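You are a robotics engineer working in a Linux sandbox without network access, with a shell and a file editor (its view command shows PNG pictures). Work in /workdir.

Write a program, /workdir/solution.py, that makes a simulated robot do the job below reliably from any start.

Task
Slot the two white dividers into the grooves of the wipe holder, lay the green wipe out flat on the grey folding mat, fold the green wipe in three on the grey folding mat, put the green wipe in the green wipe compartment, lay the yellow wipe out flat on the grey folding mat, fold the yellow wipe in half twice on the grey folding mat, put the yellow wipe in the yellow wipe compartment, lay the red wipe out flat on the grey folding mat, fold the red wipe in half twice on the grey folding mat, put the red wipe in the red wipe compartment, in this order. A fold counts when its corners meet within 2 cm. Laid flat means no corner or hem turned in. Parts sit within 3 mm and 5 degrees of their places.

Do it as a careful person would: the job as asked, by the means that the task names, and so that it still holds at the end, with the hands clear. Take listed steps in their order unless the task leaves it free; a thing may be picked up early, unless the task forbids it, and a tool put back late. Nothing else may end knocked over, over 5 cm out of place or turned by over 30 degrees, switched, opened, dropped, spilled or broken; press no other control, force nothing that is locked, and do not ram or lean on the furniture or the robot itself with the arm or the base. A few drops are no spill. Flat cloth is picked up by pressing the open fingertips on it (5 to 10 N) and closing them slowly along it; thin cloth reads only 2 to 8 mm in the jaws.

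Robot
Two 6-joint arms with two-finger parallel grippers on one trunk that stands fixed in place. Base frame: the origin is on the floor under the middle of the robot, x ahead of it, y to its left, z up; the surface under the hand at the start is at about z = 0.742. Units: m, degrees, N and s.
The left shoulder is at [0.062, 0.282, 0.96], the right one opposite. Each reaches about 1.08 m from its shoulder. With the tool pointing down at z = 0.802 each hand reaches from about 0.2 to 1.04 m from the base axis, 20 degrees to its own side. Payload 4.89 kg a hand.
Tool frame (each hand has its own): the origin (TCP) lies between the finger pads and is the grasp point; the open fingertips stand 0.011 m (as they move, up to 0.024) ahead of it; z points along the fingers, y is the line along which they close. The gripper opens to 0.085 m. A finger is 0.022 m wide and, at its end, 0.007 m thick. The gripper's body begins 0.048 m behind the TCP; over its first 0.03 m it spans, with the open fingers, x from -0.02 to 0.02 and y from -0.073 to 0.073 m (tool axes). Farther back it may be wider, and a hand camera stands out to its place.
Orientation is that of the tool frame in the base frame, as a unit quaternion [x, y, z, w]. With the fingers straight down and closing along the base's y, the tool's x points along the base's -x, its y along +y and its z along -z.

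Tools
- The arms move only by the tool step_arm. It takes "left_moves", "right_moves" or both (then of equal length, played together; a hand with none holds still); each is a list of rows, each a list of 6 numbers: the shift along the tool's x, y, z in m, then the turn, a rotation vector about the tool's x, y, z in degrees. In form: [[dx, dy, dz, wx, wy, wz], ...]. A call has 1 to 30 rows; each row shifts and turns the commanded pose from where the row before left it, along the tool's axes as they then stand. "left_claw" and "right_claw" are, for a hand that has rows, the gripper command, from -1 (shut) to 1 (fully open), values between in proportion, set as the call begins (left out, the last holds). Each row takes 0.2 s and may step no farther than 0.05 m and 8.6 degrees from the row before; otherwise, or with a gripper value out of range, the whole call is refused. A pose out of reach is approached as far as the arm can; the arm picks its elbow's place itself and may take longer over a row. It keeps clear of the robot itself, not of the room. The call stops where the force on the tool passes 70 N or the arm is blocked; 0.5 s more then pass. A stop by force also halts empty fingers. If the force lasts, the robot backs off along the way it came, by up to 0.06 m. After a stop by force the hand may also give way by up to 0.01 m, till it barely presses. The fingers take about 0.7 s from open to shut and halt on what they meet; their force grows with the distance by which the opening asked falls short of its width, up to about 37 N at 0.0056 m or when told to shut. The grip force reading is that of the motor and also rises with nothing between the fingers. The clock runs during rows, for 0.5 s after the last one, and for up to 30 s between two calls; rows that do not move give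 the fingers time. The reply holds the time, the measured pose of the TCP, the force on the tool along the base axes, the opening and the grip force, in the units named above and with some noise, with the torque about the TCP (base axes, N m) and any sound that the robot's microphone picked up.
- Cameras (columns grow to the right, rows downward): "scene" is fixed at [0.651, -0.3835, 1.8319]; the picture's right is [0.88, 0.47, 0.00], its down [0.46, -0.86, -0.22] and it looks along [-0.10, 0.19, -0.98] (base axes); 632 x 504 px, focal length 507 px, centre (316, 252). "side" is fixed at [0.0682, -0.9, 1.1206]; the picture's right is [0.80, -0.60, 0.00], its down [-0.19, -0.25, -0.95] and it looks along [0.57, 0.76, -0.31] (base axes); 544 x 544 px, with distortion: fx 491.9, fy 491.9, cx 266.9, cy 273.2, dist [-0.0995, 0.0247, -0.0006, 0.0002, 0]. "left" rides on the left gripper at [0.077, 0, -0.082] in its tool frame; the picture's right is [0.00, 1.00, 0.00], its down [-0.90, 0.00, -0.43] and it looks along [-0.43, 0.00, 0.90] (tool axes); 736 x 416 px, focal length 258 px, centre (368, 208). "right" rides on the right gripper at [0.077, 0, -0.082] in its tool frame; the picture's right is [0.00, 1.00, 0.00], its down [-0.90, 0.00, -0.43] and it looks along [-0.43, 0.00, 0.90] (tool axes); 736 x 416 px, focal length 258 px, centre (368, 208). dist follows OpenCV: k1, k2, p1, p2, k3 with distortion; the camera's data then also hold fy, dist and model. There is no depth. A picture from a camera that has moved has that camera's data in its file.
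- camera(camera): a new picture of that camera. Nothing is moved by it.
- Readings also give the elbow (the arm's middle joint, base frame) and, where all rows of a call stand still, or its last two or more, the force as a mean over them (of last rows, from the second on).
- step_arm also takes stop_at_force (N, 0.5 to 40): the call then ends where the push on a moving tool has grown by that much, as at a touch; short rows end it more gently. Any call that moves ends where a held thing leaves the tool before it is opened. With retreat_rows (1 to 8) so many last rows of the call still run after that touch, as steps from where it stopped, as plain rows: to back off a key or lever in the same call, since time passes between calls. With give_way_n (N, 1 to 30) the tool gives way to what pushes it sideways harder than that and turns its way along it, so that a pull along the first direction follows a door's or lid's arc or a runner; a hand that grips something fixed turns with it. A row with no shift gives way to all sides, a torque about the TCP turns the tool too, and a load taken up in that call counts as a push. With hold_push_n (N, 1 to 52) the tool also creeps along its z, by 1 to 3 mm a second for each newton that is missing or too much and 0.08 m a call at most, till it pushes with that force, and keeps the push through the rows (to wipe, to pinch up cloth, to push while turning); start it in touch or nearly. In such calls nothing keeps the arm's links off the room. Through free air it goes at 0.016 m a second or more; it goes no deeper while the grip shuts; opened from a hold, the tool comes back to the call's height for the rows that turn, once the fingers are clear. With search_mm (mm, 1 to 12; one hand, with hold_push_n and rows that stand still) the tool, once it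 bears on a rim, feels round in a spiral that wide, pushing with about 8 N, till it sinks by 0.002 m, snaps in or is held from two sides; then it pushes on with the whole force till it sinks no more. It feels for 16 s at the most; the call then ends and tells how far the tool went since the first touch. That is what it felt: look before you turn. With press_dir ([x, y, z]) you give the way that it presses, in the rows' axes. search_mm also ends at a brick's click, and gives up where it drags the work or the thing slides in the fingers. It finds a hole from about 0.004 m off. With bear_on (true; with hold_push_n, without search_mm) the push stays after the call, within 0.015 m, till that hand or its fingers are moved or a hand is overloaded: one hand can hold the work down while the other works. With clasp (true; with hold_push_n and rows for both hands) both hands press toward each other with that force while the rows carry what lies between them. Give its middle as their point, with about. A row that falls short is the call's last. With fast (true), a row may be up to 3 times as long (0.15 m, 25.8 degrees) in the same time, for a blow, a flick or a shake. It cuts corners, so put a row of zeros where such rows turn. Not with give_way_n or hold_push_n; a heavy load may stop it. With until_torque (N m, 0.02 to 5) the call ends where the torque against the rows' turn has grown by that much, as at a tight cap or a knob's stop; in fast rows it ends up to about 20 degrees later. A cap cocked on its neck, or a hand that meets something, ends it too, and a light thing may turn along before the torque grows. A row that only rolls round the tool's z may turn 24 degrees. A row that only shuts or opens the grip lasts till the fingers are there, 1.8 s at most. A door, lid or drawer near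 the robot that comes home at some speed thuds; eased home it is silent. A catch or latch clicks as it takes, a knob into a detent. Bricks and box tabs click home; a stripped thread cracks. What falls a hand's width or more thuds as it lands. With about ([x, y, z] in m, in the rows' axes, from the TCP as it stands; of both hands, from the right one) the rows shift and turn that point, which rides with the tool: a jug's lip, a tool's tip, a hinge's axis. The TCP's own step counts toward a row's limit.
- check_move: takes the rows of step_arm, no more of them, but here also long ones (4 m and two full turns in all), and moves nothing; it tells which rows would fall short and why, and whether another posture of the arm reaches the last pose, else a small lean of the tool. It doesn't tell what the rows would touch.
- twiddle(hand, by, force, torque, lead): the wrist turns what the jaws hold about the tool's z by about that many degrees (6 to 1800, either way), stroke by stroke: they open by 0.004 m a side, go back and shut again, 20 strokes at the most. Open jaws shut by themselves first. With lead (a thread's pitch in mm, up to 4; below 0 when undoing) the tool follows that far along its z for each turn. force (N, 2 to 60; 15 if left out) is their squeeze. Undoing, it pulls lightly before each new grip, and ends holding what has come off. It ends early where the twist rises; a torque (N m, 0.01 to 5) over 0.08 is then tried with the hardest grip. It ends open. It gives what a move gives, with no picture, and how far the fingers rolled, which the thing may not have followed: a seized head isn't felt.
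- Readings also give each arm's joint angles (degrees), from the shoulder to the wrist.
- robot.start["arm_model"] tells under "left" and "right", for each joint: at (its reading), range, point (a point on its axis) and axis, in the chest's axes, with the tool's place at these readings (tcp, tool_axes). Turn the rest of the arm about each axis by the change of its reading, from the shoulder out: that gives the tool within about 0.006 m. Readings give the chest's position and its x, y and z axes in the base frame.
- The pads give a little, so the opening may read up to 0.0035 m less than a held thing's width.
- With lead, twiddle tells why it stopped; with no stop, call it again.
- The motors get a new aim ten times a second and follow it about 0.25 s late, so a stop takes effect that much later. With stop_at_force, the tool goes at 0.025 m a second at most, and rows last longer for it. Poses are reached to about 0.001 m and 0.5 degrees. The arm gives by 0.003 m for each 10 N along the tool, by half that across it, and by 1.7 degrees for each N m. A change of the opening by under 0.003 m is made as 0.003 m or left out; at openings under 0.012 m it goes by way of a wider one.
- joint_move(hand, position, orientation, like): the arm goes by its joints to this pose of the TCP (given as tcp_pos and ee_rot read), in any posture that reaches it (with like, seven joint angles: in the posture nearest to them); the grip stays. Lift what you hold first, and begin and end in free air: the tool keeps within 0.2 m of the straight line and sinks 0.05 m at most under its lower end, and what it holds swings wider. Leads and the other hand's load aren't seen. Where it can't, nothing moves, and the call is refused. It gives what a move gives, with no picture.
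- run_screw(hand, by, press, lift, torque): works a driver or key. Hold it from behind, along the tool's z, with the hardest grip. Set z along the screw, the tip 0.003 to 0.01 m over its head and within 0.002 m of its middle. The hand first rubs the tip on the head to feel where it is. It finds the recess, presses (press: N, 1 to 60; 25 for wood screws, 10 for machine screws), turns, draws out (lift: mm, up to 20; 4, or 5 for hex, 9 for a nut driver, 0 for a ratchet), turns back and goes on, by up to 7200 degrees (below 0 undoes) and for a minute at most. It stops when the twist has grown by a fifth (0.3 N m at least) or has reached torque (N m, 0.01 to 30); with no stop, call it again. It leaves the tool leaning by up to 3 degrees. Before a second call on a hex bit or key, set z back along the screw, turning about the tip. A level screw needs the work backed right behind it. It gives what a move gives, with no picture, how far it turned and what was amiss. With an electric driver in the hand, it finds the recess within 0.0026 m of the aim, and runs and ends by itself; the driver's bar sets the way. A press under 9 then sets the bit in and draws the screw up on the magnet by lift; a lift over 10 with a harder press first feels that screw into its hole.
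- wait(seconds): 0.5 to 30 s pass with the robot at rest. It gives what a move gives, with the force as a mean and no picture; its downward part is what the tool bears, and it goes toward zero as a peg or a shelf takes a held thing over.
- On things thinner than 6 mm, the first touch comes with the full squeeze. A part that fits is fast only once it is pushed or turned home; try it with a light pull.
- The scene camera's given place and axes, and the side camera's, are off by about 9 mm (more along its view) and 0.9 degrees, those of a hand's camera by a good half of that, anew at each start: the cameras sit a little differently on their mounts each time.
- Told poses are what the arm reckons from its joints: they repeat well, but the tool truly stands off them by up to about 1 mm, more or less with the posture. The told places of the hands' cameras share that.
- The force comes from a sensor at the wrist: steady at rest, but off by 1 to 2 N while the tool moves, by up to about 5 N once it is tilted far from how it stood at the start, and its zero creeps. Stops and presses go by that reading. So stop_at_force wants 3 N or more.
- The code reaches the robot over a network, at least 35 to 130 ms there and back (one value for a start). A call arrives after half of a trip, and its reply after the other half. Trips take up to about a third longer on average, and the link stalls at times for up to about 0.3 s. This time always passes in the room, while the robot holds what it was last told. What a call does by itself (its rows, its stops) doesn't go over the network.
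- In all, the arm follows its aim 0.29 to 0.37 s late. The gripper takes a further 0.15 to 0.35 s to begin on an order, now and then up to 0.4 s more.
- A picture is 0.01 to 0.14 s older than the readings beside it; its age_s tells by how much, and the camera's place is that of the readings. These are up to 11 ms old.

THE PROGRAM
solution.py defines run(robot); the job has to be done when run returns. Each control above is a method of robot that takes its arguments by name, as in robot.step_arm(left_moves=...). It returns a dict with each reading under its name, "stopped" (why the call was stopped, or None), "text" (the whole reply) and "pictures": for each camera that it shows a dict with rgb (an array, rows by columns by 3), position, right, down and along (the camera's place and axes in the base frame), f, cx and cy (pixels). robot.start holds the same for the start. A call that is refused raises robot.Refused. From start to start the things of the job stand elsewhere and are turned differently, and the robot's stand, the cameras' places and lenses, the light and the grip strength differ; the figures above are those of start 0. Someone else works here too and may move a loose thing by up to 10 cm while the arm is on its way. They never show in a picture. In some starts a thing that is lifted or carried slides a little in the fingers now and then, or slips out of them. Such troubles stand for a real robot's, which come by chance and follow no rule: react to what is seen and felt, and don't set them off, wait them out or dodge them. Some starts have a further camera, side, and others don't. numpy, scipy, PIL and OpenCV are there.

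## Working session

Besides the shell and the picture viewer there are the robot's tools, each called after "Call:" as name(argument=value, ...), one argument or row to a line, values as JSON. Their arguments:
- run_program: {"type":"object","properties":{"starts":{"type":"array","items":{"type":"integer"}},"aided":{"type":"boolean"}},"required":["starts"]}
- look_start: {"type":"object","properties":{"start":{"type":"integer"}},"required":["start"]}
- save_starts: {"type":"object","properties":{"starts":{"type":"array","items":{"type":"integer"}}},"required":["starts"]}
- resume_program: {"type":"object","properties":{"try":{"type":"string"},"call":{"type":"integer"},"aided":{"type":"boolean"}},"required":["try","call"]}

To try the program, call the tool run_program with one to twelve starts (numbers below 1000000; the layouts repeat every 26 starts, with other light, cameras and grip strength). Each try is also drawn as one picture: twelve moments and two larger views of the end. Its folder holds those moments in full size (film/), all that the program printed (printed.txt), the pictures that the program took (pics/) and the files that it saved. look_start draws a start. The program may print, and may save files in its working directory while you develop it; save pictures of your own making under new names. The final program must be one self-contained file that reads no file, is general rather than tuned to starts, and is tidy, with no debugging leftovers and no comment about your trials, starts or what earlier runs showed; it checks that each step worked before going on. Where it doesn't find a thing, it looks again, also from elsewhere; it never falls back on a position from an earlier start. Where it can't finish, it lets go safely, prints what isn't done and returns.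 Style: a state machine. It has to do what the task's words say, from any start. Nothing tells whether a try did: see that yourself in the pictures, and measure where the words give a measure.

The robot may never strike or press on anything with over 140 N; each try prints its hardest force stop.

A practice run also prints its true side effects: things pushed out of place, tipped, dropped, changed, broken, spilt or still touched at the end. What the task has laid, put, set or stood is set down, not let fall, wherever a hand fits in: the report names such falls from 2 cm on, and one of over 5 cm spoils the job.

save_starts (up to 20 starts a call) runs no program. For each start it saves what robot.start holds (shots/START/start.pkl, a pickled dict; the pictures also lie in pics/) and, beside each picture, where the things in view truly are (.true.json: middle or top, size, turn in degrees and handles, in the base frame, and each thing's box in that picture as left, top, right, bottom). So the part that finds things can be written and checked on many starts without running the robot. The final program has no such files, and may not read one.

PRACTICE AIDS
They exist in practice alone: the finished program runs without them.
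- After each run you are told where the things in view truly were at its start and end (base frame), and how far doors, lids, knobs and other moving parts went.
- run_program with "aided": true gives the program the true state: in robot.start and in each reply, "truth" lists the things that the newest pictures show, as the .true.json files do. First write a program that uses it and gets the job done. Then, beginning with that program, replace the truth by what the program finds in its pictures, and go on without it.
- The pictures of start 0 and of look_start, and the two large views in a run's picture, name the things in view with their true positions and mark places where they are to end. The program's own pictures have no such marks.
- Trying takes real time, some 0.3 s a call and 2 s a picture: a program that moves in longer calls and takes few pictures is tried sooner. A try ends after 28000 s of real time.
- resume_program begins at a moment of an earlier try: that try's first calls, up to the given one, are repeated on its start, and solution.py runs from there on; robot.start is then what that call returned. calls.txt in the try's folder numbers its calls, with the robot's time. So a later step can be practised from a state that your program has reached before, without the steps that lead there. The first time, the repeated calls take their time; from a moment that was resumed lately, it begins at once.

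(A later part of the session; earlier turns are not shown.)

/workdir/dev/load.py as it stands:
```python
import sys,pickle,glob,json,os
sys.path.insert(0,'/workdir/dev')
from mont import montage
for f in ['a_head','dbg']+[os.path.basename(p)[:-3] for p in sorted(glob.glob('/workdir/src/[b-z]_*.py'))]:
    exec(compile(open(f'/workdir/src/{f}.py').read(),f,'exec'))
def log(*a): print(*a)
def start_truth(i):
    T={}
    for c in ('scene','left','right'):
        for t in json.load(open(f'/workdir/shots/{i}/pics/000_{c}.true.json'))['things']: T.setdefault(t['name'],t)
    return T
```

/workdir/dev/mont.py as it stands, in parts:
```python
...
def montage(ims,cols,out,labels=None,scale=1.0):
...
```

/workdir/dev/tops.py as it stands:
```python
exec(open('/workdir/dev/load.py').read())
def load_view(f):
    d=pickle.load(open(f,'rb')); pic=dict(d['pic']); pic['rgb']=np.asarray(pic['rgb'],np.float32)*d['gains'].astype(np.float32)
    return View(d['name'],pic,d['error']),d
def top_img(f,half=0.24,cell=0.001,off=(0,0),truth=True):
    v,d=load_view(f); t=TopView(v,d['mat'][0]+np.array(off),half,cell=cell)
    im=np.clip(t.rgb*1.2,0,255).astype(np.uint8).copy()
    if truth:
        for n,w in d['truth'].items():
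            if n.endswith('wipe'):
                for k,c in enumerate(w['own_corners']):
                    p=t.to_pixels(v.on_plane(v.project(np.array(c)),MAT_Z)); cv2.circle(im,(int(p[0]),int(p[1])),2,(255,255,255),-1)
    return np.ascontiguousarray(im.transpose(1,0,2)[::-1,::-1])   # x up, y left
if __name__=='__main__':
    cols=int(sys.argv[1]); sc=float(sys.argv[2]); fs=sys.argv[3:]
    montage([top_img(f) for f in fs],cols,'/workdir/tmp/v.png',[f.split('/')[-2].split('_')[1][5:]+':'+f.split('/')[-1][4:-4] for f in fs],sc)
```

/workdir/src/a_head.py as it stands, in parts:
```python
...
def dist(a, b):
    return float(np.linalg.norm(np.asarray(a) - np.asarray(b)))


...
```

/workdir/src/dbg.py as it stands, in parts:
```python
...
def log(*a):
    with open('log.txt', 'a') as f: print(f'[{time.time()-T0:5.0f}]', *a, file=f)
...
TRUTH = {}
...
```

Call:
run_program(
  starts=[0,1,2,3,4,5],
  aided=true,
)

```text
start 0: the program ran to its end; ended at 155 s after 90 calls; force stops 1, the hardest at 70 N; side effects: none; picture: runs/011_start0/film.png
truly, at the start (base frame, m): white divider middle [0.751, -0.365, 0.78], turned -90.0 degrees; white divider middle [0.795, -0.365, 0.78], turned -90.0 degrees; green wipe middle [0.797, 0.071, 0.754], its own corners [[0.825, 0.111, 0.741], [0.758, 0.168, 0.753], [0.774, -0.025, 0.741], [0.88, 0.017, 0.743]], 29% lying open; grey folding mat top [0.538, -0.005, 0.741], turned -90.0 degrees; green wipe compartment top [0.644, -0.373, 0.744], turned -90.0 degrees; yellow wipe middle [0.503, 0.321, 0.756], its own corners [[0.481, 0.269, 0.741], [0.549, 0.222, 0.754], [0.501, 0.393, 0.744], [0.45, 0.409, 0.741]], 35% lying open; yellow wipe compartment top [0.482, -0.287, 0.744], turned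 -90.0 degrees; red wipe middle [0.726, 0.407, 0.757], its own corners [[0.687, 0.435, 0.741], [0.633, 0.367, 0.76], [0.809, 0.396, 0.741], [0.765, 0.482, 0.743]], 26% lying open; red wipe compartment top [0.482, -0.459, 0.744], turned -90.0 degrees
truly, at the end (base frame, m): white divider middle [0.751, -0.365, 0.78], turned -90.0 degrees; white divider middle [0.795, -0.365, 0.78], turned -90.0 degrees; green wipe middle [0.427, 0.08, 0.746], its own corners [[0.327, 0.129, 0.737], [0.381, 0.14, 0.75], [0.401, 0.143, 0.742], [0.344, 0.143, 0.742]], 33% lying open; grey folding mat top [0.538, -0.005, 0.741], turned -90.0 degrees; green wipe compartment top [0.644, -0.373, 0.744], turned -90.0 degrees; yellow wipe middle [0.503, 0.321, 0.756], its own corners [[0.481, 0.269, 0.741], [0.549, 0.222, 0.754], [0.501, 0.393, 0.744], [0.45, 0.409, 0.741]], 35% lying open; yellow wipe compartment top [0.482, -0.287, 0.744], turned -90.0 degrees; red wipe middle [0.726, 0.407, 0.757], its own corners [[0.687, 0.435, 0.741], [0.633, 0.367, 0.76], [0.809, 0.396, 0.741], [0.765, 0.482, 0.743]], 26% lying open; red wipe compartment top [0.482, -0.459, 0.744], turned -90.0 degrees

start 1: the program ran to its end; ended at 148 s after 84 calls; force stops 0; side effects: none; picture: runs/011_start1/film.png
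truly, at the start (base frame, m): white divider middle [0.751, -0.365, 0.78], turned -90.0 degrees; white divider middle [0.795, -0.365, 0.78], turned -90.0 degrees; green wipe middle [0.838, 0.109, 0.756], its own corners [[0.867, 0.136, 0.741], [0.816, 0.205, 0.761], [0.777, 0.029, 0.741], [0.871, 0.015, 0.743]], 26% lying open; grey folding mat top [0.538, -0.005, 0.741], turned -90.0 degrees; green wipe compartment top [0.644, -0.373, 0.744], turned -90.0 degrees; yellow wipe middle [0.483, 0.298, 0.756], its own corners [[0.459, 0.273, 0.741], [0.521, 0.205, 0.758], [0.55, 0.387, 0.741], [0.451, 0.408, 0.742]], 30% lying open; yellow wipe compartment top [0.482, -0.287, 0.744], turned -90.0 degrees; red wipe middle [0.72, 0.34, 0.755], its own corners [[0.682, 0.363, 0.741], [0.62, 0.293, 0.756], [0.81, 0.3, 0.741], [0.819, 0.416, 0.742]], 33% lying open; red wipe compartment top [0.482, -0.459, 0.744], turned -90.0 degrees
truly, at the end (base frame, m): white divider middle [0.751, -0.365, 0.78], turned -90.0 degrees; white divider middle [0.795, -0.365, 0.78], turned -90.0 degrees; green wipe middle [0.838, 0.109, 0.756], its own corners [[0.867, 0.136, 0.741], [0.816, 0.205, 0.761], [0.777, 0.029, 0.741], [0.871, 0.015, 0.743]], 26% lying open; grey folding mat top [0.538, -0.005, 0.741], turned -90.0 degrees; green wipe compartment top [0.644, -0.373, 0.744], turned -90.0 degrees; yellow wipe middle [0.401, 0.073, 0.748], its own corners [[0.341, 0.143, 0.75], [0.329, 0.13, 0.719], [0.342, -0.009, 0.72], [0.366, 0.174, 0.747]], 35% lying open; yellow wipe compartment top [0.482, -0.287, 0.744], turned -90.0 degrees; red wipe middle [0.72, 0.34, 0.755], its own corners [[0.682, 0.363, 0.741], [0.62, 0.293, 0.756], [0.81, 0.3, 0.741], [0.819, 0.416, 0.742]],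 33% lying open; red wipe compartment top [0.482, -0.459, 0.744], turned -90.0 degrees

start 2: the program ran to its end; ended at 161 s after 91 calls; force stops 0; side effects: none; picture: runs/011_start2/film.png
truly, at the start (base frame, m): white divider middle [0.751, -0.465, 0.78], turned -90.0 degrees; white divider middle [0.795, -0.465, 0.78], turned -90.0 degrees; green wipe middle [0.819, -0.05, 0.757], its own corners [[0.842, -0.022, 0.741], [0.789, 0.05, 0.756], [0.741, -0.131, 0.741], [0.886, -0.163, 0.742]], 36% lying open; grey folding mat top [0.538, -0.105, 0.741], turned -90.0 degrees; green wipe compartment top [0.644, -0.473, 0.744], turned -90.0 degrees; yellow wipe middle [0.497, 0.294, 0.757], its own corners [[0.483, 0.26, 0.741], [0.556, 0.209, 0.759], [0.536, 0.397, 0.741], [0.422, 0.389, 0.744]], 30% lying open; yellow wipe compartment top [0.482, -0.387, 0.744], turned -90.0 degrees; red wipe middle [0.749, 0.25, 0.756], its own corners [[0.721, 0.272, 0.741], [0.647, 0.233, 0.752], [0.825, 0.172, 0.741], [0.873, 0.306, 0.744]], 35% lying open; red wipe compartment top [0.482, -0.559, 0.744], turned -90.0 degrees
truly, at the end (base frame, m): white divider middle [0.751, -0.465, 0.78], turned -90.0 degrees; white divider middle [0.795, -0.465, 0.78], turned -90.0 degrees; green wipe middle [0.819, -0.05, 0.757], its own corners [[0.842, -0.022, 0.741], [0.789, 0.05, 0.756], [0.741, -0.131, 0.741], [0.886, -0.163, 0.742]], 36% lying open; grey folding mat top [0.538, -0.105, 0.741], turned -90.0 degrees; green wipe compartment top [0.644, -0.473, 0.744], turned -90.0 degrees; yellow wipe middle [0.497, 0.294, 0.757], its own corners [[0.483, 0.26, 0.741], [0.556, 0.209, 0.759], [0.536, 0.397, 0.741], [0.422, 0.389, 0.744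]], 30% lying open; yellow wipe compartment top [0.482, -0.387, 0.744], turned -90.0 degrees; red wipe middle [0.562, -0.085, 0.748], its own corners [[0.472, -0.104, 0.744], [0.707, 0.014, 0.762], [0.667, -0.214, 0.752], [0.402, -0.166, 0.752]], 62% lying open; red wipe compartment top [0.482, -0.559, 0.744], turned -90.0 degrees

start 3: the program ran to its end; ended at 227 s after 141 calls; force stops 0; side effects: none; picture: runs/011_start3/film.png
truly, at the start (base frame, m): white divider middle [0.851, -0.365, 0.78], turned -90.0 degrees; white divider middle [0.895, -0.365, 0.78], turned -90.0 degrees; green wipe middle [0.965, 0.05, 0.755], its own corners [[0.987, 0.089, 0.741], [0.927, 0.143, 0.749], [0.958, -0.041, 0.741], [1.034, -0.049, 0.743]], 30% lying open; grey folding mat top [0.638, -0.005, 0.741], turned -90.0 degrees; green wipe compartment top [0.744, -0.373, 0.744], turned -90.0 degrees; yellow wipe middle [0.571, 0.346, 0.757], its own corners [[0.56, 0.313, 0.741], [0.637, 0.269, 0.752], [0.578, 0.431, 0.741], [0.498, 0.413, 0.741]], 34% lying open; yellow wipe compartment top [0.582, -0.287, 0.744], turned -90.0 degrees; red wipe middle [0.848, 0.358, 0.757], its own corners [[0.817, 0.393, 0.741], [0.754, 0.327, 0.765], [0.925, 0.272, 0.741], [0.938, 0.363, 0.741]], 29% lying open; red wipe compartment top [0.582, -0.459, 0.744], turned -90.0 degrees
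truly, at the end (base frame, m): white divider middle [0.851, -0.365, 0.78], turned -90.0 degrees; white divider middle [0.895, -0.365, 0.78], turned -90.0 degrees; green wipe middle [0.541, 0.086, 0.748], its own corners [[0.498, 0.142, 0.742], [0.505, 0.15, 0.761], [0.461, 0.16, 0.752], [0.456, 0.137, 0.741]], 28% lying open; grey folding mat top [0.638, -0.005, 0.741], turned -90.0 degrees; green wipe compartment top [0.744, -0.373, 0.744], turned -90.0 degrees; yellow wipe middle [0.571, 0.346, 0.757], its own corners [[0.56, 0.313, 0.741], [0.637, 0.269, 0.752], [0.578, 0.431, 0.741], [0.498, 0.413, 0.741]], 34% lying open; yellow wipe compartment top [0.582, -0.287, 0.744], turned -90.0 degrees; red wipe middle [0.848, 0.358, 0.757], its own corners [[0.817, 0.393, 0.741], [0.754, 0.327, 0.765], [0.925, 0.272, 0.741], [0.938, 0.363, 0.741]], 29% lying open; red wipe compartment top [0.582, -0.459, 0.744], turned -90.0 degrees

start 4: the program ran to its end; ended at 227 s after 123 calls; force stops 0; side effects: none; picture: runs/011_start4/film.png
truly, at the start (base frame, m): white divider middle [0.851, -0.365, 0.78], turned -90.0 degrees; white divider middle [0.895, -0.365, 0.78], turned -90.0 degrees; green wipe middle [0.926, 0.122, 0.756], its own corners [[0.944, 0.152, 0.741], [0.904, 0.22, 0.745], [0.907, 0.028, 0.741], [1.003, 0.082, 0.743]], 28% lying open; grey folding mat top [0.638, -0.005, 0.741], turned -90.0 degrees; green wipe compartment top [0.744, -0.373, 0.744], turned -90.0 degrees; yellow wipe middle [0.618, 0.359, 0.757], its own corners [[0.591, 0.321, 0.741], [0.641, 0.243, 0.759], [0.625, 0.437, 0.741], [0.573, 0.446, 0.741]], 35% lying open; yellow wipe compartment top [0.582, -0.287, 0.744], turned -90.0 degrees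; red wipe middle [0.82, 0.34, 0.755], its own corners [[0.782, 0.363, 0.741], [0.72, 0.293, 0.756], [0.91, 0.3, 0.741], [0.919, 0.416, 0.742]], 33% lying open; red wipe compartment top [0.582, -0.459, 0.744], turned -90.0 degrees
truly, at the end (base frame, m): white divider middle [0.851, -0.365, 0.78], turned -90.0 degrees; white divider middle [0.895, -0.365, 0.78], turned -90.0 degrees; green wipe middle [0.926, 0.122, 0.756], its own corners [[0.944, 0.152, 0.741], [0.904, 0.22, 0.745], [0.907, 0.028, 0.741], [1.003, 0.082, 0.743]], 28% lying open; grey folding mat top [0.638, -0.005, 0.741], turned -90.0 degrees; green wipe compartment top [0.744, -0.373, 0.744], turned -90.0 degrees; yellow wipe middle [0.511, 0.101, 0.748], its own corners [[0.426, 0.178, 0.737], [0.48, 0.154, 0.742], [0.49, 0.14, 0.742], [0.439, 0.175, 0.739]], 31% lying open; yellow wipe compartment top [0.582, -0.287, 0.744], turned -90.0 degrees; red wipe middle [0.82, 0.34, 0.755], its own corners [[0.782, 0.363, 0.741], [0.72, 0.293, 0.756], [0.91, 0.3, 0.741], [0.919, 0.416, 0.742]], 33% lying open; red wipe compartment top [0.582, -0.459, 0.744], turned -90.0 degrees

start 5: the program ran to its end; ended at 142 s after 81 calls; force stops 0; side effects: none; picture: runs/011_start5/film.png
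truly, at the start (base frame, m): white divider middle [0.801, -0.365, 0.78], turned -90.0 degrees; white divider middle [0.845, -0.365, 0.78], turned -90.0 degrees; green wipe middle [0.883, 0.09, 0.757], its own corners [[0.896, 0.126, 0.741], [0.83, 0.182, 0.761], [0.881, -0.026, 0.75], [0.893, 0.008, 0.741]], 28% lying open; grey folding mat top [0.588, -0.005, 0.741], turned -90.0 degrees; green wipe compartment top [0.694, -0.373, 0.744], turned -90.0 degrees; yellow wipe middle [0.545, 0.321, 0.755], its own corners [[0.543, 0.292, 0.741], [0.601, 0.228, 0.755], [0.515, 0.383, 0.743], [0.524, 0.403, 0.741]], 26% lying open; yellow wipe compartment top [0.532, -0.287, 0.744], turned -90.0 degrees; red wipe middle [0.814, 0.385, 0.754], its own corners [[0.773, 0.41, 0.741], [0.715, 0.346, 0.751], [0.909, 0.335, 0.741], [0.929, 0.454, 0.743]], 33% lying open; red wipe compartment top [0.532, -0.459, 0.744], turned -90.0 degrees
truly, at the end (base frame, m): white divider middle [0.801, -0.365, 0.78], turned -90.0 degrees; white divider middle [0.845, -0.365, 0.78], turned -90.0 degrees; green wipe middle [0.883, 0.09, 0.757], its own corners [[0.896, 0.126, 0.741], [0.83, 0.182, 0.761], [0.881, -0.026, 0.75], [0.893, 0.008, 0.741]], 28% lying open; grey folding mat top [0.588, -0.005, 0.741], turned -90.0 degrees; green wipe compartment top [0.694, -0.373, 0.744], turned -90.0 degrees; yellow wipe middle [0.545, 0.321, 0.755], its own corners [[0.543, 0.292, 0.741], [0.601, 0.228, 0.755], [0.515, 0.383, 0.743], [0.524, 0.403, 0.741]], 26% lying open; yellow wipe compartment top [0.532, -0.287, 0.744], turned -90.0 degrees; red wipe middle [0.449, 0.078, 0.748], its own corners [[0.376, 0.111, 0.735], [0.382, 0.13, 0.765], [0.413, 0.141, 0.745], [0.429, 0.136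, 0.746]], 23% lying open; red wipe compartment top [0.532, -0.459, 0.744], turned -90.0 degrees
```

```bash
cd /workdir && cat > dev/brief.sh <<'E'
#!/bin/bash
# usage: brief.sh RUN pattern starts...
R=$1; PAT=$2; shift; shift
for k in "$@"; do echo "== $k"; grep -E "$PAT|Trace|Error|FAILED|limit|blocked" runs/${R}_start$k/log.txt | sed -E 's/^\[ *[0-9]+\] +//; s/sides \[[^]]*\] //; s/\([0-9.]+s, real [0-9.]+\) //; s/([^0-9])0\./\1./g; s/array//g; s/TRUTH //; s/(green|yellow|red) open //; s/, /,/g; s/ +/ /g' | cut -c1-${W:-150}; done
E
chmod +x dev/brief.sh; dev/brief.sh 011 "ACT|SHEET|width|TRUTH (pinched|carried|fold)" 0 3 5
```

```text
== 0
ACT fetch
SHEET [.217 .364 .142 .127] miss [-.002 .017 .02 .005] dent [.003 .006 .009 .003] .034
ACT spread .35 flips 2.0 [(([.141,.184]),-206),(([-.1 , .135]),24)]
FAILED a hand did not get to its place
SHEET [.217 .364 .142 .127] miss [-.002 .017 .02 .005] dent [.002 .006 .01 .003] .035
ACT spread .31 flips 2.0 [(([.012,.185]),-156),(([-.1 , .135]),24)]
width .1166266452851114
SHEET [.171 .25 .271 .263] miss [.006 .004 .012 .058] dent [.01 .003 .026 .023] .004
ACT spread 1.09 flips 2.0 [(([-.095, .084]),-66),(([-.079,-.033]),82)]
t=90.0 l [.4612,.0983,.769] e4 F[-.2,.6,.4] o.0117 r [.4799,-.0503,.7688] e5 F[-1.3,2.5,.6] o.0112 {'hold_push_n': 7.0} stopped in row 1 (left hand): 
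width .2444555698335829
SHEET [.279 .275 .274 .27 ] miss [ .005 .008 -.001 .002] dent [.002 .001 .004 .001] .011
pinched .9 top .757 [[.106,-.125,.016],[-.127,-.123,.011],[-.136,.148,.002],[.113,.139,.001]]
carried .47 top .763 [[-.099,-.125,.021],[-.128,-.12,.011],[-.136,.148,.001],[-.094,.141,.004]]
fold1 .45 top .76 [[-.139,-.12,.008],[-.146,-.125,.005],[-.136,.148,.001],[-.146,.144,.019]]
SHEET [.278 .114 .288 .138] miss [-.001 .002 .004 .006] dent [.006 .001 .002 .001]
pinched .44 top .768 [[-.142,-.119,.022],[-.135,-.112,.012],[-.136,.148,.001],[-.145,.144,.019]]
carried .32 top .772 [[-.197,.135,.021],[-.139,.103,.02],[-.136,.148,.001],[-.193,.146,.006]]
fold2 .33 top .764 [[-.21,.134,-.004],[-.156,.145,.009],[-.136,.148,.001],[-.193,.148,.001]]
SHEET [.14 .164 .144 .165] miss [.002 .003 .005 .014] dent [-. .003 .001 .011]
== 3
ACT fetch
FAILED a hand did not get to its place
ACT fetch
FAILED a hand did not get to its place
ACT fetch
FAILED a hand did not get to its place
ACT fetch
FAILED a hand did not get to its place
ACT fetch
FAILED a hand did not get to its place
ACT fetch
FAILED a hand did not get to its place
ACT fetch
FAILED a hand did not get to its place
ACT fetch
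FAILED a hand did not get to its place
ACT fetch
SHEET [.112 .219 .117 .235] miss [.02 .008 .024 .02 ] dent [.005 .006 .009 .007] .061
ACT spread .07 flips 2.0 [(([.073,.21 ]),-171),(([-.08 , .057]),72)]
width .2332532218147055
SHEET [.316 .298 .078 .175] miss [.015 .023 .006 .009] dent [.002 .002 .006 .007] .083
ACT spread .44 flips 2.0 [(([-.079, .022]),-36),(([ .109,-.114]),144)]
width .2290363969361578
SHEET [.267 .27 .271 .277] miss [ .004 -.003 .003 .008] dent [.001 .002 .001 .004] .0
pinched .86 top .766 [[-.139,.146,.001],[-.141,-.124,.001],[.112,-.117,.016],[.107,.124,.009]]
carried .48 top .768 [[-.14,.146,.001],[-.141,-.124,.001],[-.119,-.118,.027],[-.095,.129,.013]]
fold1 .55 top .758 [[-.14,.147,.001],[-.141,-.124,.001],[-.185,-.122,.004],[-.181,.139,.01]]
SHEET [.151 .283 .145 .277] miss [.003 .002 .003 .001] dent [.001 .001 .001 .002]
pinched .5 top .759 [[-.14,.147,.001],[-.141,-.097,.001],[-.17,-.121,.001],[-.181,.139,.01]]
carried .29 top .774 [[-.14,.147,.001],[-.135,.111,.006],[-.171,.095,.015],[-.182,.142,.002]]
fold2 .28 top .773 [[-.14,.147,.001],[-.133,.155,.02],[-.177,.165,.011],[-.182,.142,.0]]
SHEET [.155 .143 .151 .144] miss [ .001 .003 -.002 .006] dent [.001 .001 .001 .003]
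== 5
ACT fetch
SHEET [.172 .31 .31 .231] miss [ .005 -. .032 .005] dent [.001 .005 .008 .001] .138
ACT spread .43 flips 2.0 [(([-.118, .179]),-101),(([-.158,-.006]),79)]
width .19280025162637646
SHEET [.279 .231 .271 .288] miss [ .007 .003 -.005 .012] dent [.001 .001 .006 .002] .022
ACT spread .89 flips 2.0 [(([-.12 , .154]),-96),(([-.132,-.087]),92)]
width .23618424847561117
SHEET [.281 .28 .275 .272] miss [ .006 .002 .002 -.001] dent [. . .003 .001] .015
pinched .91 top .769 [[-.158,.134,.001],[-.133,-.14,.002],[.102,-.114,.028],[.106,.13,.001]]
carried .46 top .764 [[-.158,.134,.002],[-.133,-.14,.002],[-.126,-.113,.023],[-.113,.138,.012]]
fold1 .43 top .777 [[-.211,.115,-.005],[-.136,-.139,.001],[-.129,-.12,.036],[-.166,.135,.007]]
SHEET [.28 .115 .288 .116] miss [.01 .002 .005 .006] dent [.003 .001 .003 . ]
pinched .4 top .778 [[-.211,.116,-.005],[-.124,-.129,.011],[-.118,-.092,.037],[-.165,.134,.007]]
carried .21 top .776 [[-.211,.115,-.004],[-.179,.079,.018],[-.17,.135,.016],[-.158,.137,.007]]
fold2 .23 top .767 [[-.211,.115,-.006],[-.205,.134,.024],[-.174,.145,.004],[-.158,.14,.005]]
SHEET [.14 .124 .152 .108] miss [.009 .006 .005 .006] dent [.005 . . .002]
```

```bash
cd /workdir && cat > dev/strip.py <<'E'
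# rows = starts, columns = overview looks
exec(open('/workdir/dev/tops.py').read().split("if __name__")[0])
run=sys.argv[1]; n=int(sys.argv[2]); sc=float(sys.argv[3]); first=int(os.environ.get('FIRST',0))
ims=[];lab=[]
for k in sys.argv[4:]:
    fs=[]
    for f in sorted(glob.glob(f'runs/{run}_start{k}/look*.pkl')):
        d=pickle.load(open(f,'rb'))
        if d['mat'] is None or d['name']=='scene' or not np.any(d['error']): continue
        if dist(d['pic']['position'][:2],d['mat'][0])<0.16 and d['pic']['position'][2]>1.0: fs.append(f)
    fs=fs[first:][:n] if first>=0 else fs[-n:]
    for j in range(n):
        ims.append(top_img(fs[j],0.23,0.001/sc) if j<len(fs) else np.zeros((10,10,3),np.uint8)); lab.append(f'{k}:{fs[j].split("look")[1][:3]}' if j<len(fs) else '')
montage(ims,n,'/workdir/tmp/v.png',lab,1)
E
python3 dev/strip.py 011 7 0.58 0 1 2 3 4 5
```

```text
(no output)
```

View /workdir/tmp/v.png

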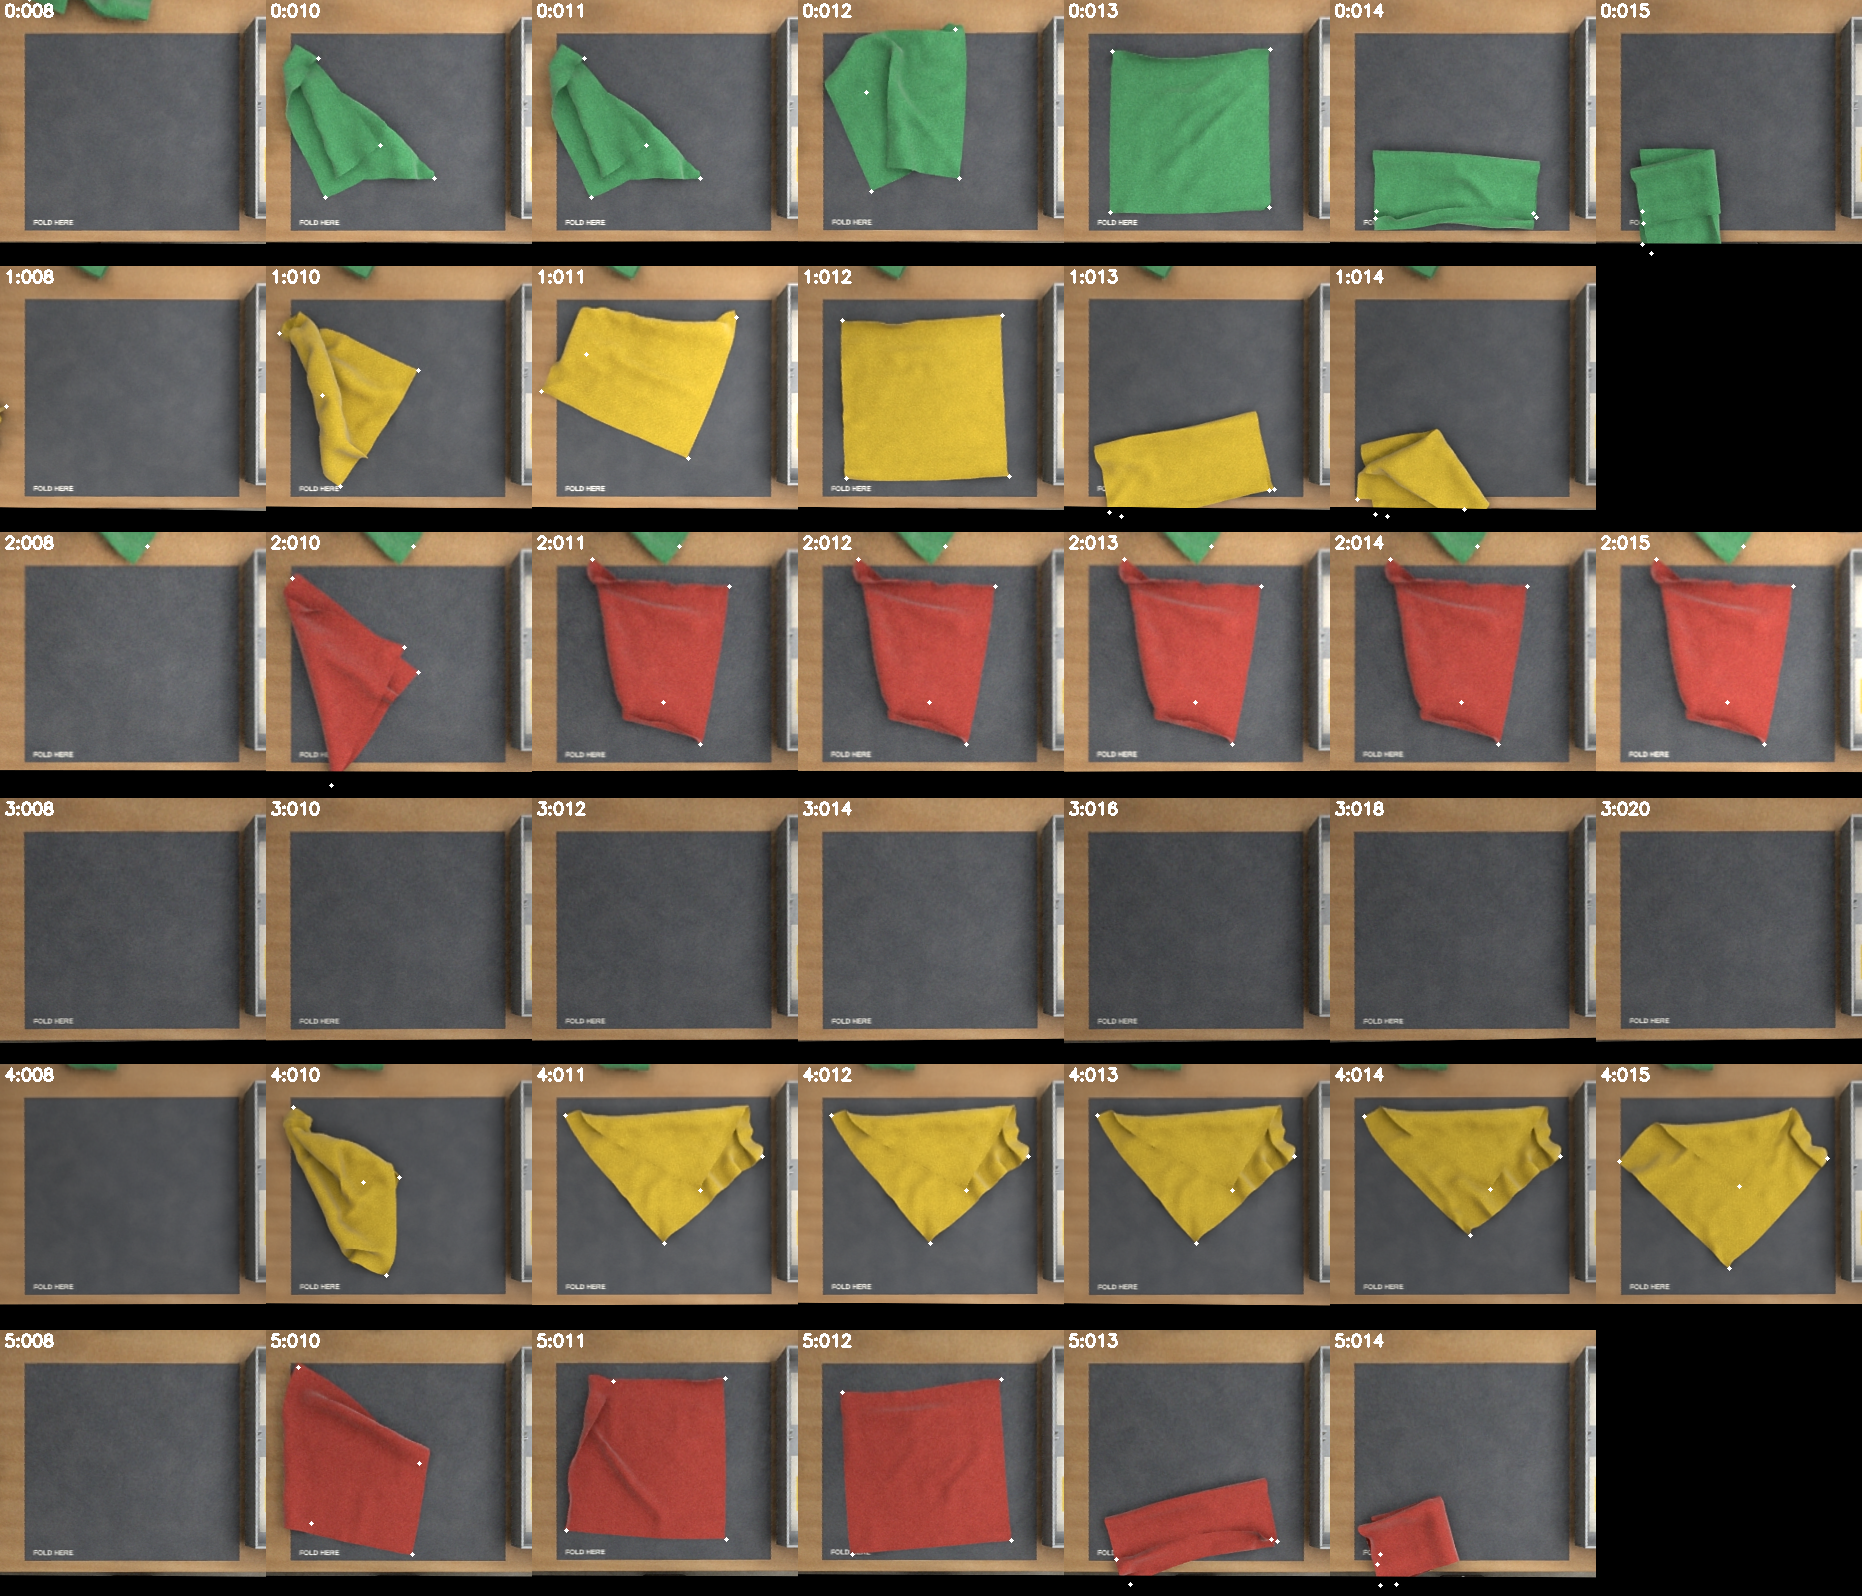

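```bash
cd /workdir && for k in 0 2 4 3; do echo == $k; grep -B3 "FAILED" runs/011_start$k/log.txt | head -4 | sed -E 's/F\[[^]]*\] //g; s/\([0-9.]+s, real [0-9.]+\) //' | cut -c1-420; done; grep -E "limit" runs/011_start0/log.txt | cut -c1-400 | head -2;  W=120 dev/brief.sh 011 "ACT|width" 2 4 | uniq | head -50
```

```text
== 0
[   89] ACT spread 0.35 flips 2.0 [(array([0.141, 0.184]), -206), (array([-0.1  ,  0.135]), 24)]
[   92]   t=46.5 l [0.6597, 0.1504, 0.9183] e111 o0.0393 r [0.4419, 0.118, 0.9001] e90 o0.0387 {'fast': True}  ['left hand out of reach, approached as far as the arm can: row 10 (row 10: joint 6 at its end (1 is at the shoulder); short by 0.028 m and 19.0 degrees)']
[   93]   t=47.4 l [0.6595, 0.15, 0.9154] e108 o0.0393 r [0.4429, 0.1183, 0.8105] e1 o0.0387 {'fast': True}  ['left hand out of reach, approached as far as the arm can: row 1 (row 1: joint 6 at its end (1 is at the shoulder); short by 0.108 m and 18.0 degrees)']
[   93] FAILED a hand did not get to its place
== 2
[  158] ACT spread 0.76 flips 2.0 [(array([-0.116, -0.071]), -12), (array([ 0.116, -0.11 ]), 176)]
[  160]   t=78.3 l [0.4379, -0.1548, 0.9276] e119 o0.0389 r [0.6151, -0.245, 0.9189] e127 o0.0391 {'fast': True}  ['right hand out of reach, approached as far as the arm can: row 8 (row 8: the arm would meet the other arm; short by 0.004 m and 2.0 degrees)']
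[  161]   t=79.0 l [0.4378, -0.1547, 0.9277] e119 o0.0389 r [0.6151, -0.2448, 0.9187] e126 o0.0391 {'fast': True} stopped in row 1 (left hand): the arm was blocked (arm near the other arm); the commanded pose is now the meas ['left hand out of reach, approached as far as the arm can: row 1 (row 1: the arm would meet the other arm; short by 0.049 m and 1.0 degrees)', 'right hand out of reach, approached as far as the 
[  161] FAILED a hand did not get to its place
== 4
[  180] ACT spread 0.76 flips 2.0 [(array([-0.069, -0.011]), -54), (array([ 0.14 , -0.149]), 189)]
[  184]   t=81.1 l [0.5807, -0.0075, 0.9002] e91 o0.0396 r [0.7561, -0.146, 0.9002] e98 o0.0391 {'fast': True}  ['right hand out of reach, approached as far as the arm can: row 10 (row 10: joint 6 at its end (1 is at the shoulder); short by 0.005 m and 3.0 degrees)']
[  184]   t=82.0 l [0.5797, -0.0086, 0.8097] e0 o0.0396 r [0.7576, -0.1426, 0.8514] e49 o0.0391 {'fast': True}  ['right hand out of reach, approached as far as the arm can: row 1 (row 1: joint 6 at its end (1 is at the shoulder); short by 0.049 m and 3.0 degrees)']
[  184] FAILED a hand did not get to its place
== 3
[   21] ACT fetch
[   23]   t=18.4 l [1.0114, -0.0008, 0.8592] e57 o0.0392 r [0.4794, -0.4241, 1.0498] e1 o0.0389 {'fast': True}  ['left hand out of reach, approached as far as the arm can: row 6 (row 6: joint 3 at its end (1 is at the shoulder); short by 0.013 m and 5.0 degrees)']
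[   24]   t=19.3 l [1.011, -0.0007, 0.8573] e55 o0.0392 r [0.4794, -0.4241, 1.0498] e1 o0.0389 {'fast': True}  ['left hand out of reach, approached as far as the arm can: row 1 (row 1: joint 3 at its end (1 is at the shoulder); short by 0.027 m and 12.0 degrees)']
[   24] FAILED a hand did not get to its place
[  184]   t=90.0 (1.2s, real 3.2) l [0.4612, 0.0983, 0.769] e4 F[-0.2, 0.6, 0.4] o0.0117 r [0.4799, -0.0503, 0.7688] e5 F[-1.3, 2.5, 0.6] o0.0112 {'hold_push_n': 7.0} stopped in row 1 (left hand): the force on the tool passed its limit at 70 N (the readings are from after the  ['stops so far: 1, the hardest at 70 N']
== 2
ACT fetch
ACT spread .09 flips 2.0 [(([-.161, .087]),-40),(([-.032,-.021]),140)]
width .19701005879445205
ACT spread .76 flips 2.0 [(([-.116,-.071]),-12),(([ .116,-.11 ]),176)]
t=79.0 l [.4378,-.1547,.9277] e119 F[.5,-.3,.5] o.0389 r [.6151,-.2448,.9187] e126 F[-.1,2.1,-.1] o.0391 {'fast': True} 
FAILED a hand did not get to its place
ACT spread .78 flips 2.0 [(([-.115,-.07 ]),-12),(([ .117,-.11 ]),174)]
t=87.2 l [.4509,-.1481,.9503] e144 F[.2,-.1,.6] o.0389 r [.6067,-.2776,.9366] e156 F[-.5,1.8,.1] o.0391 {'fast': True} s
t=88.2 l [.4494,-.1495,.9394] e133 F[.1,.3,.7] o.0389 r [.611,-.2714,.9262] e143 F[.3,2.0,-.7] o.0391 {'fast': True} sto
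FAILED a hand did not get to its place
ACT spread .69 flips 2.0 [(([-.116,-.07 ]),-12),(([ .117,-.11 ]),174)]
FAILED a hand did not get to its place
ACT spread .66 flips 2.0 [(([-.115,-.07 ]),-12),(([ .117,-.11 ]),175)]
t=106.1 l [.4381,-.155,.9248] e116 F[-.2,-.1,.3] o.0396 r [.6258,-.2345,.9159] e117 F[.3,1.6,-.3] o.0391 {'fast': True} 
FAILED a hand did not get to its place
ACT spread .84 flips 2.0 [(([-.116,-.07 ]),-12),(([ .116,-.109]),175)]
FAILED a hand did not get to its place
ACT spread .68 flips 2.0 [(([-.116,-.07 ]),-12),(([ .117,-.11 ]),175)]
t=124.3 l [.4401,-.1534,.9304] e122 F[-.4,-.4,.2] o.0391 r [.6201,-.2401,.9182] e123 F[.1,1.9,-.3] o.0389 {'fast': True}
FAILED a hand did not get to its place
ACT spread .64 flips 2.0 [(([-.115,-.07 ]),-12),(([ .117,-.11 ]),175)]
t=133.4 l [.4377,-.1554,.9251] e116 F[-.4,-.6,.0] o.0389 r [.6239,-.2365,.9161] e118 F[-.2,1.7,-.1] o.0389 {'fast': True
FAILED a hand did not get to its place
ACT spread .63 flips 2.0 [(([-.116,-.07 ]),-12),(([ .117,-.11 ]),175)]
t=142.5 l [.4378,-.1548,.925] e116 F[-.4,.4,.2] o.0396 r [.6239,-.237,.9167] e119 F[.3,1.8,-.2] o.0391 {'fast': True} st
FAILED a hand did not get to its place
ACT spread .77 flips 2.0 [(([-.116,-.07 ]),-12),(([ .116,-.11 ]),175)]
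t=151.2 l [.4382,-.1549,.9262] e118 F[.0,-.1,.4] o.0396 r [.6237,-.236,.9165] e118 F[.4,1.6,-.1] o.0396 {'fast': True} s
FAILED a hand did not get to its place
ACT spread .66 flips 2.0 [(([-.116,-.07 ]),-12),(([ .116,-.11 ]),174)]
t=158.9 l [.4506,-.1473,.9518] e145 F[-.6,.5,.0] o.0391 r [.6042,-.2804,.9376] e159 F[-.7,.9,.0] o.0391 {'fast': True} s
t=159.9 l [.4481,-.1497,.9341] e127 F[-.2,.2,.6] o.0391 r [.6106,-.2712,.9221] e140 F[-.2,2.0,.6] o.0391 {'fast': True} 
FAILED a hand did not get to its place
== 4
ACT fetch
ACT spread .08 flips 2.0 [(([.121,.197]),-158),(([-.095, .113]),22)]
width .2755067573858368
ACT spread .76 flips 2.0 [(([-.069,-.011]),-54),(([ .14 ,-.149]),189)]
FAILED a hand did not get to its place
ACT spread .67 flips 2.0 [(([-.069,-.011]),-53),(([ .14 ,-.148]),190)]
FAILED a hand did not get to its place
ACT spread .37 flips 2.0 [(([.101,.172]),-137),(([-.067, .016]),43)]
FAILED the pinch did not catch the wipe
ACT spread .25 flips -2.0 [(([.132,.103]),-84),(([ .155,-.128]),96)]
width .2567018222753272
ACT spread .82 flips 2.0 [(([.047,.177]),-133),(([-.11 , .016]),41)]
width .23482543151658103
```

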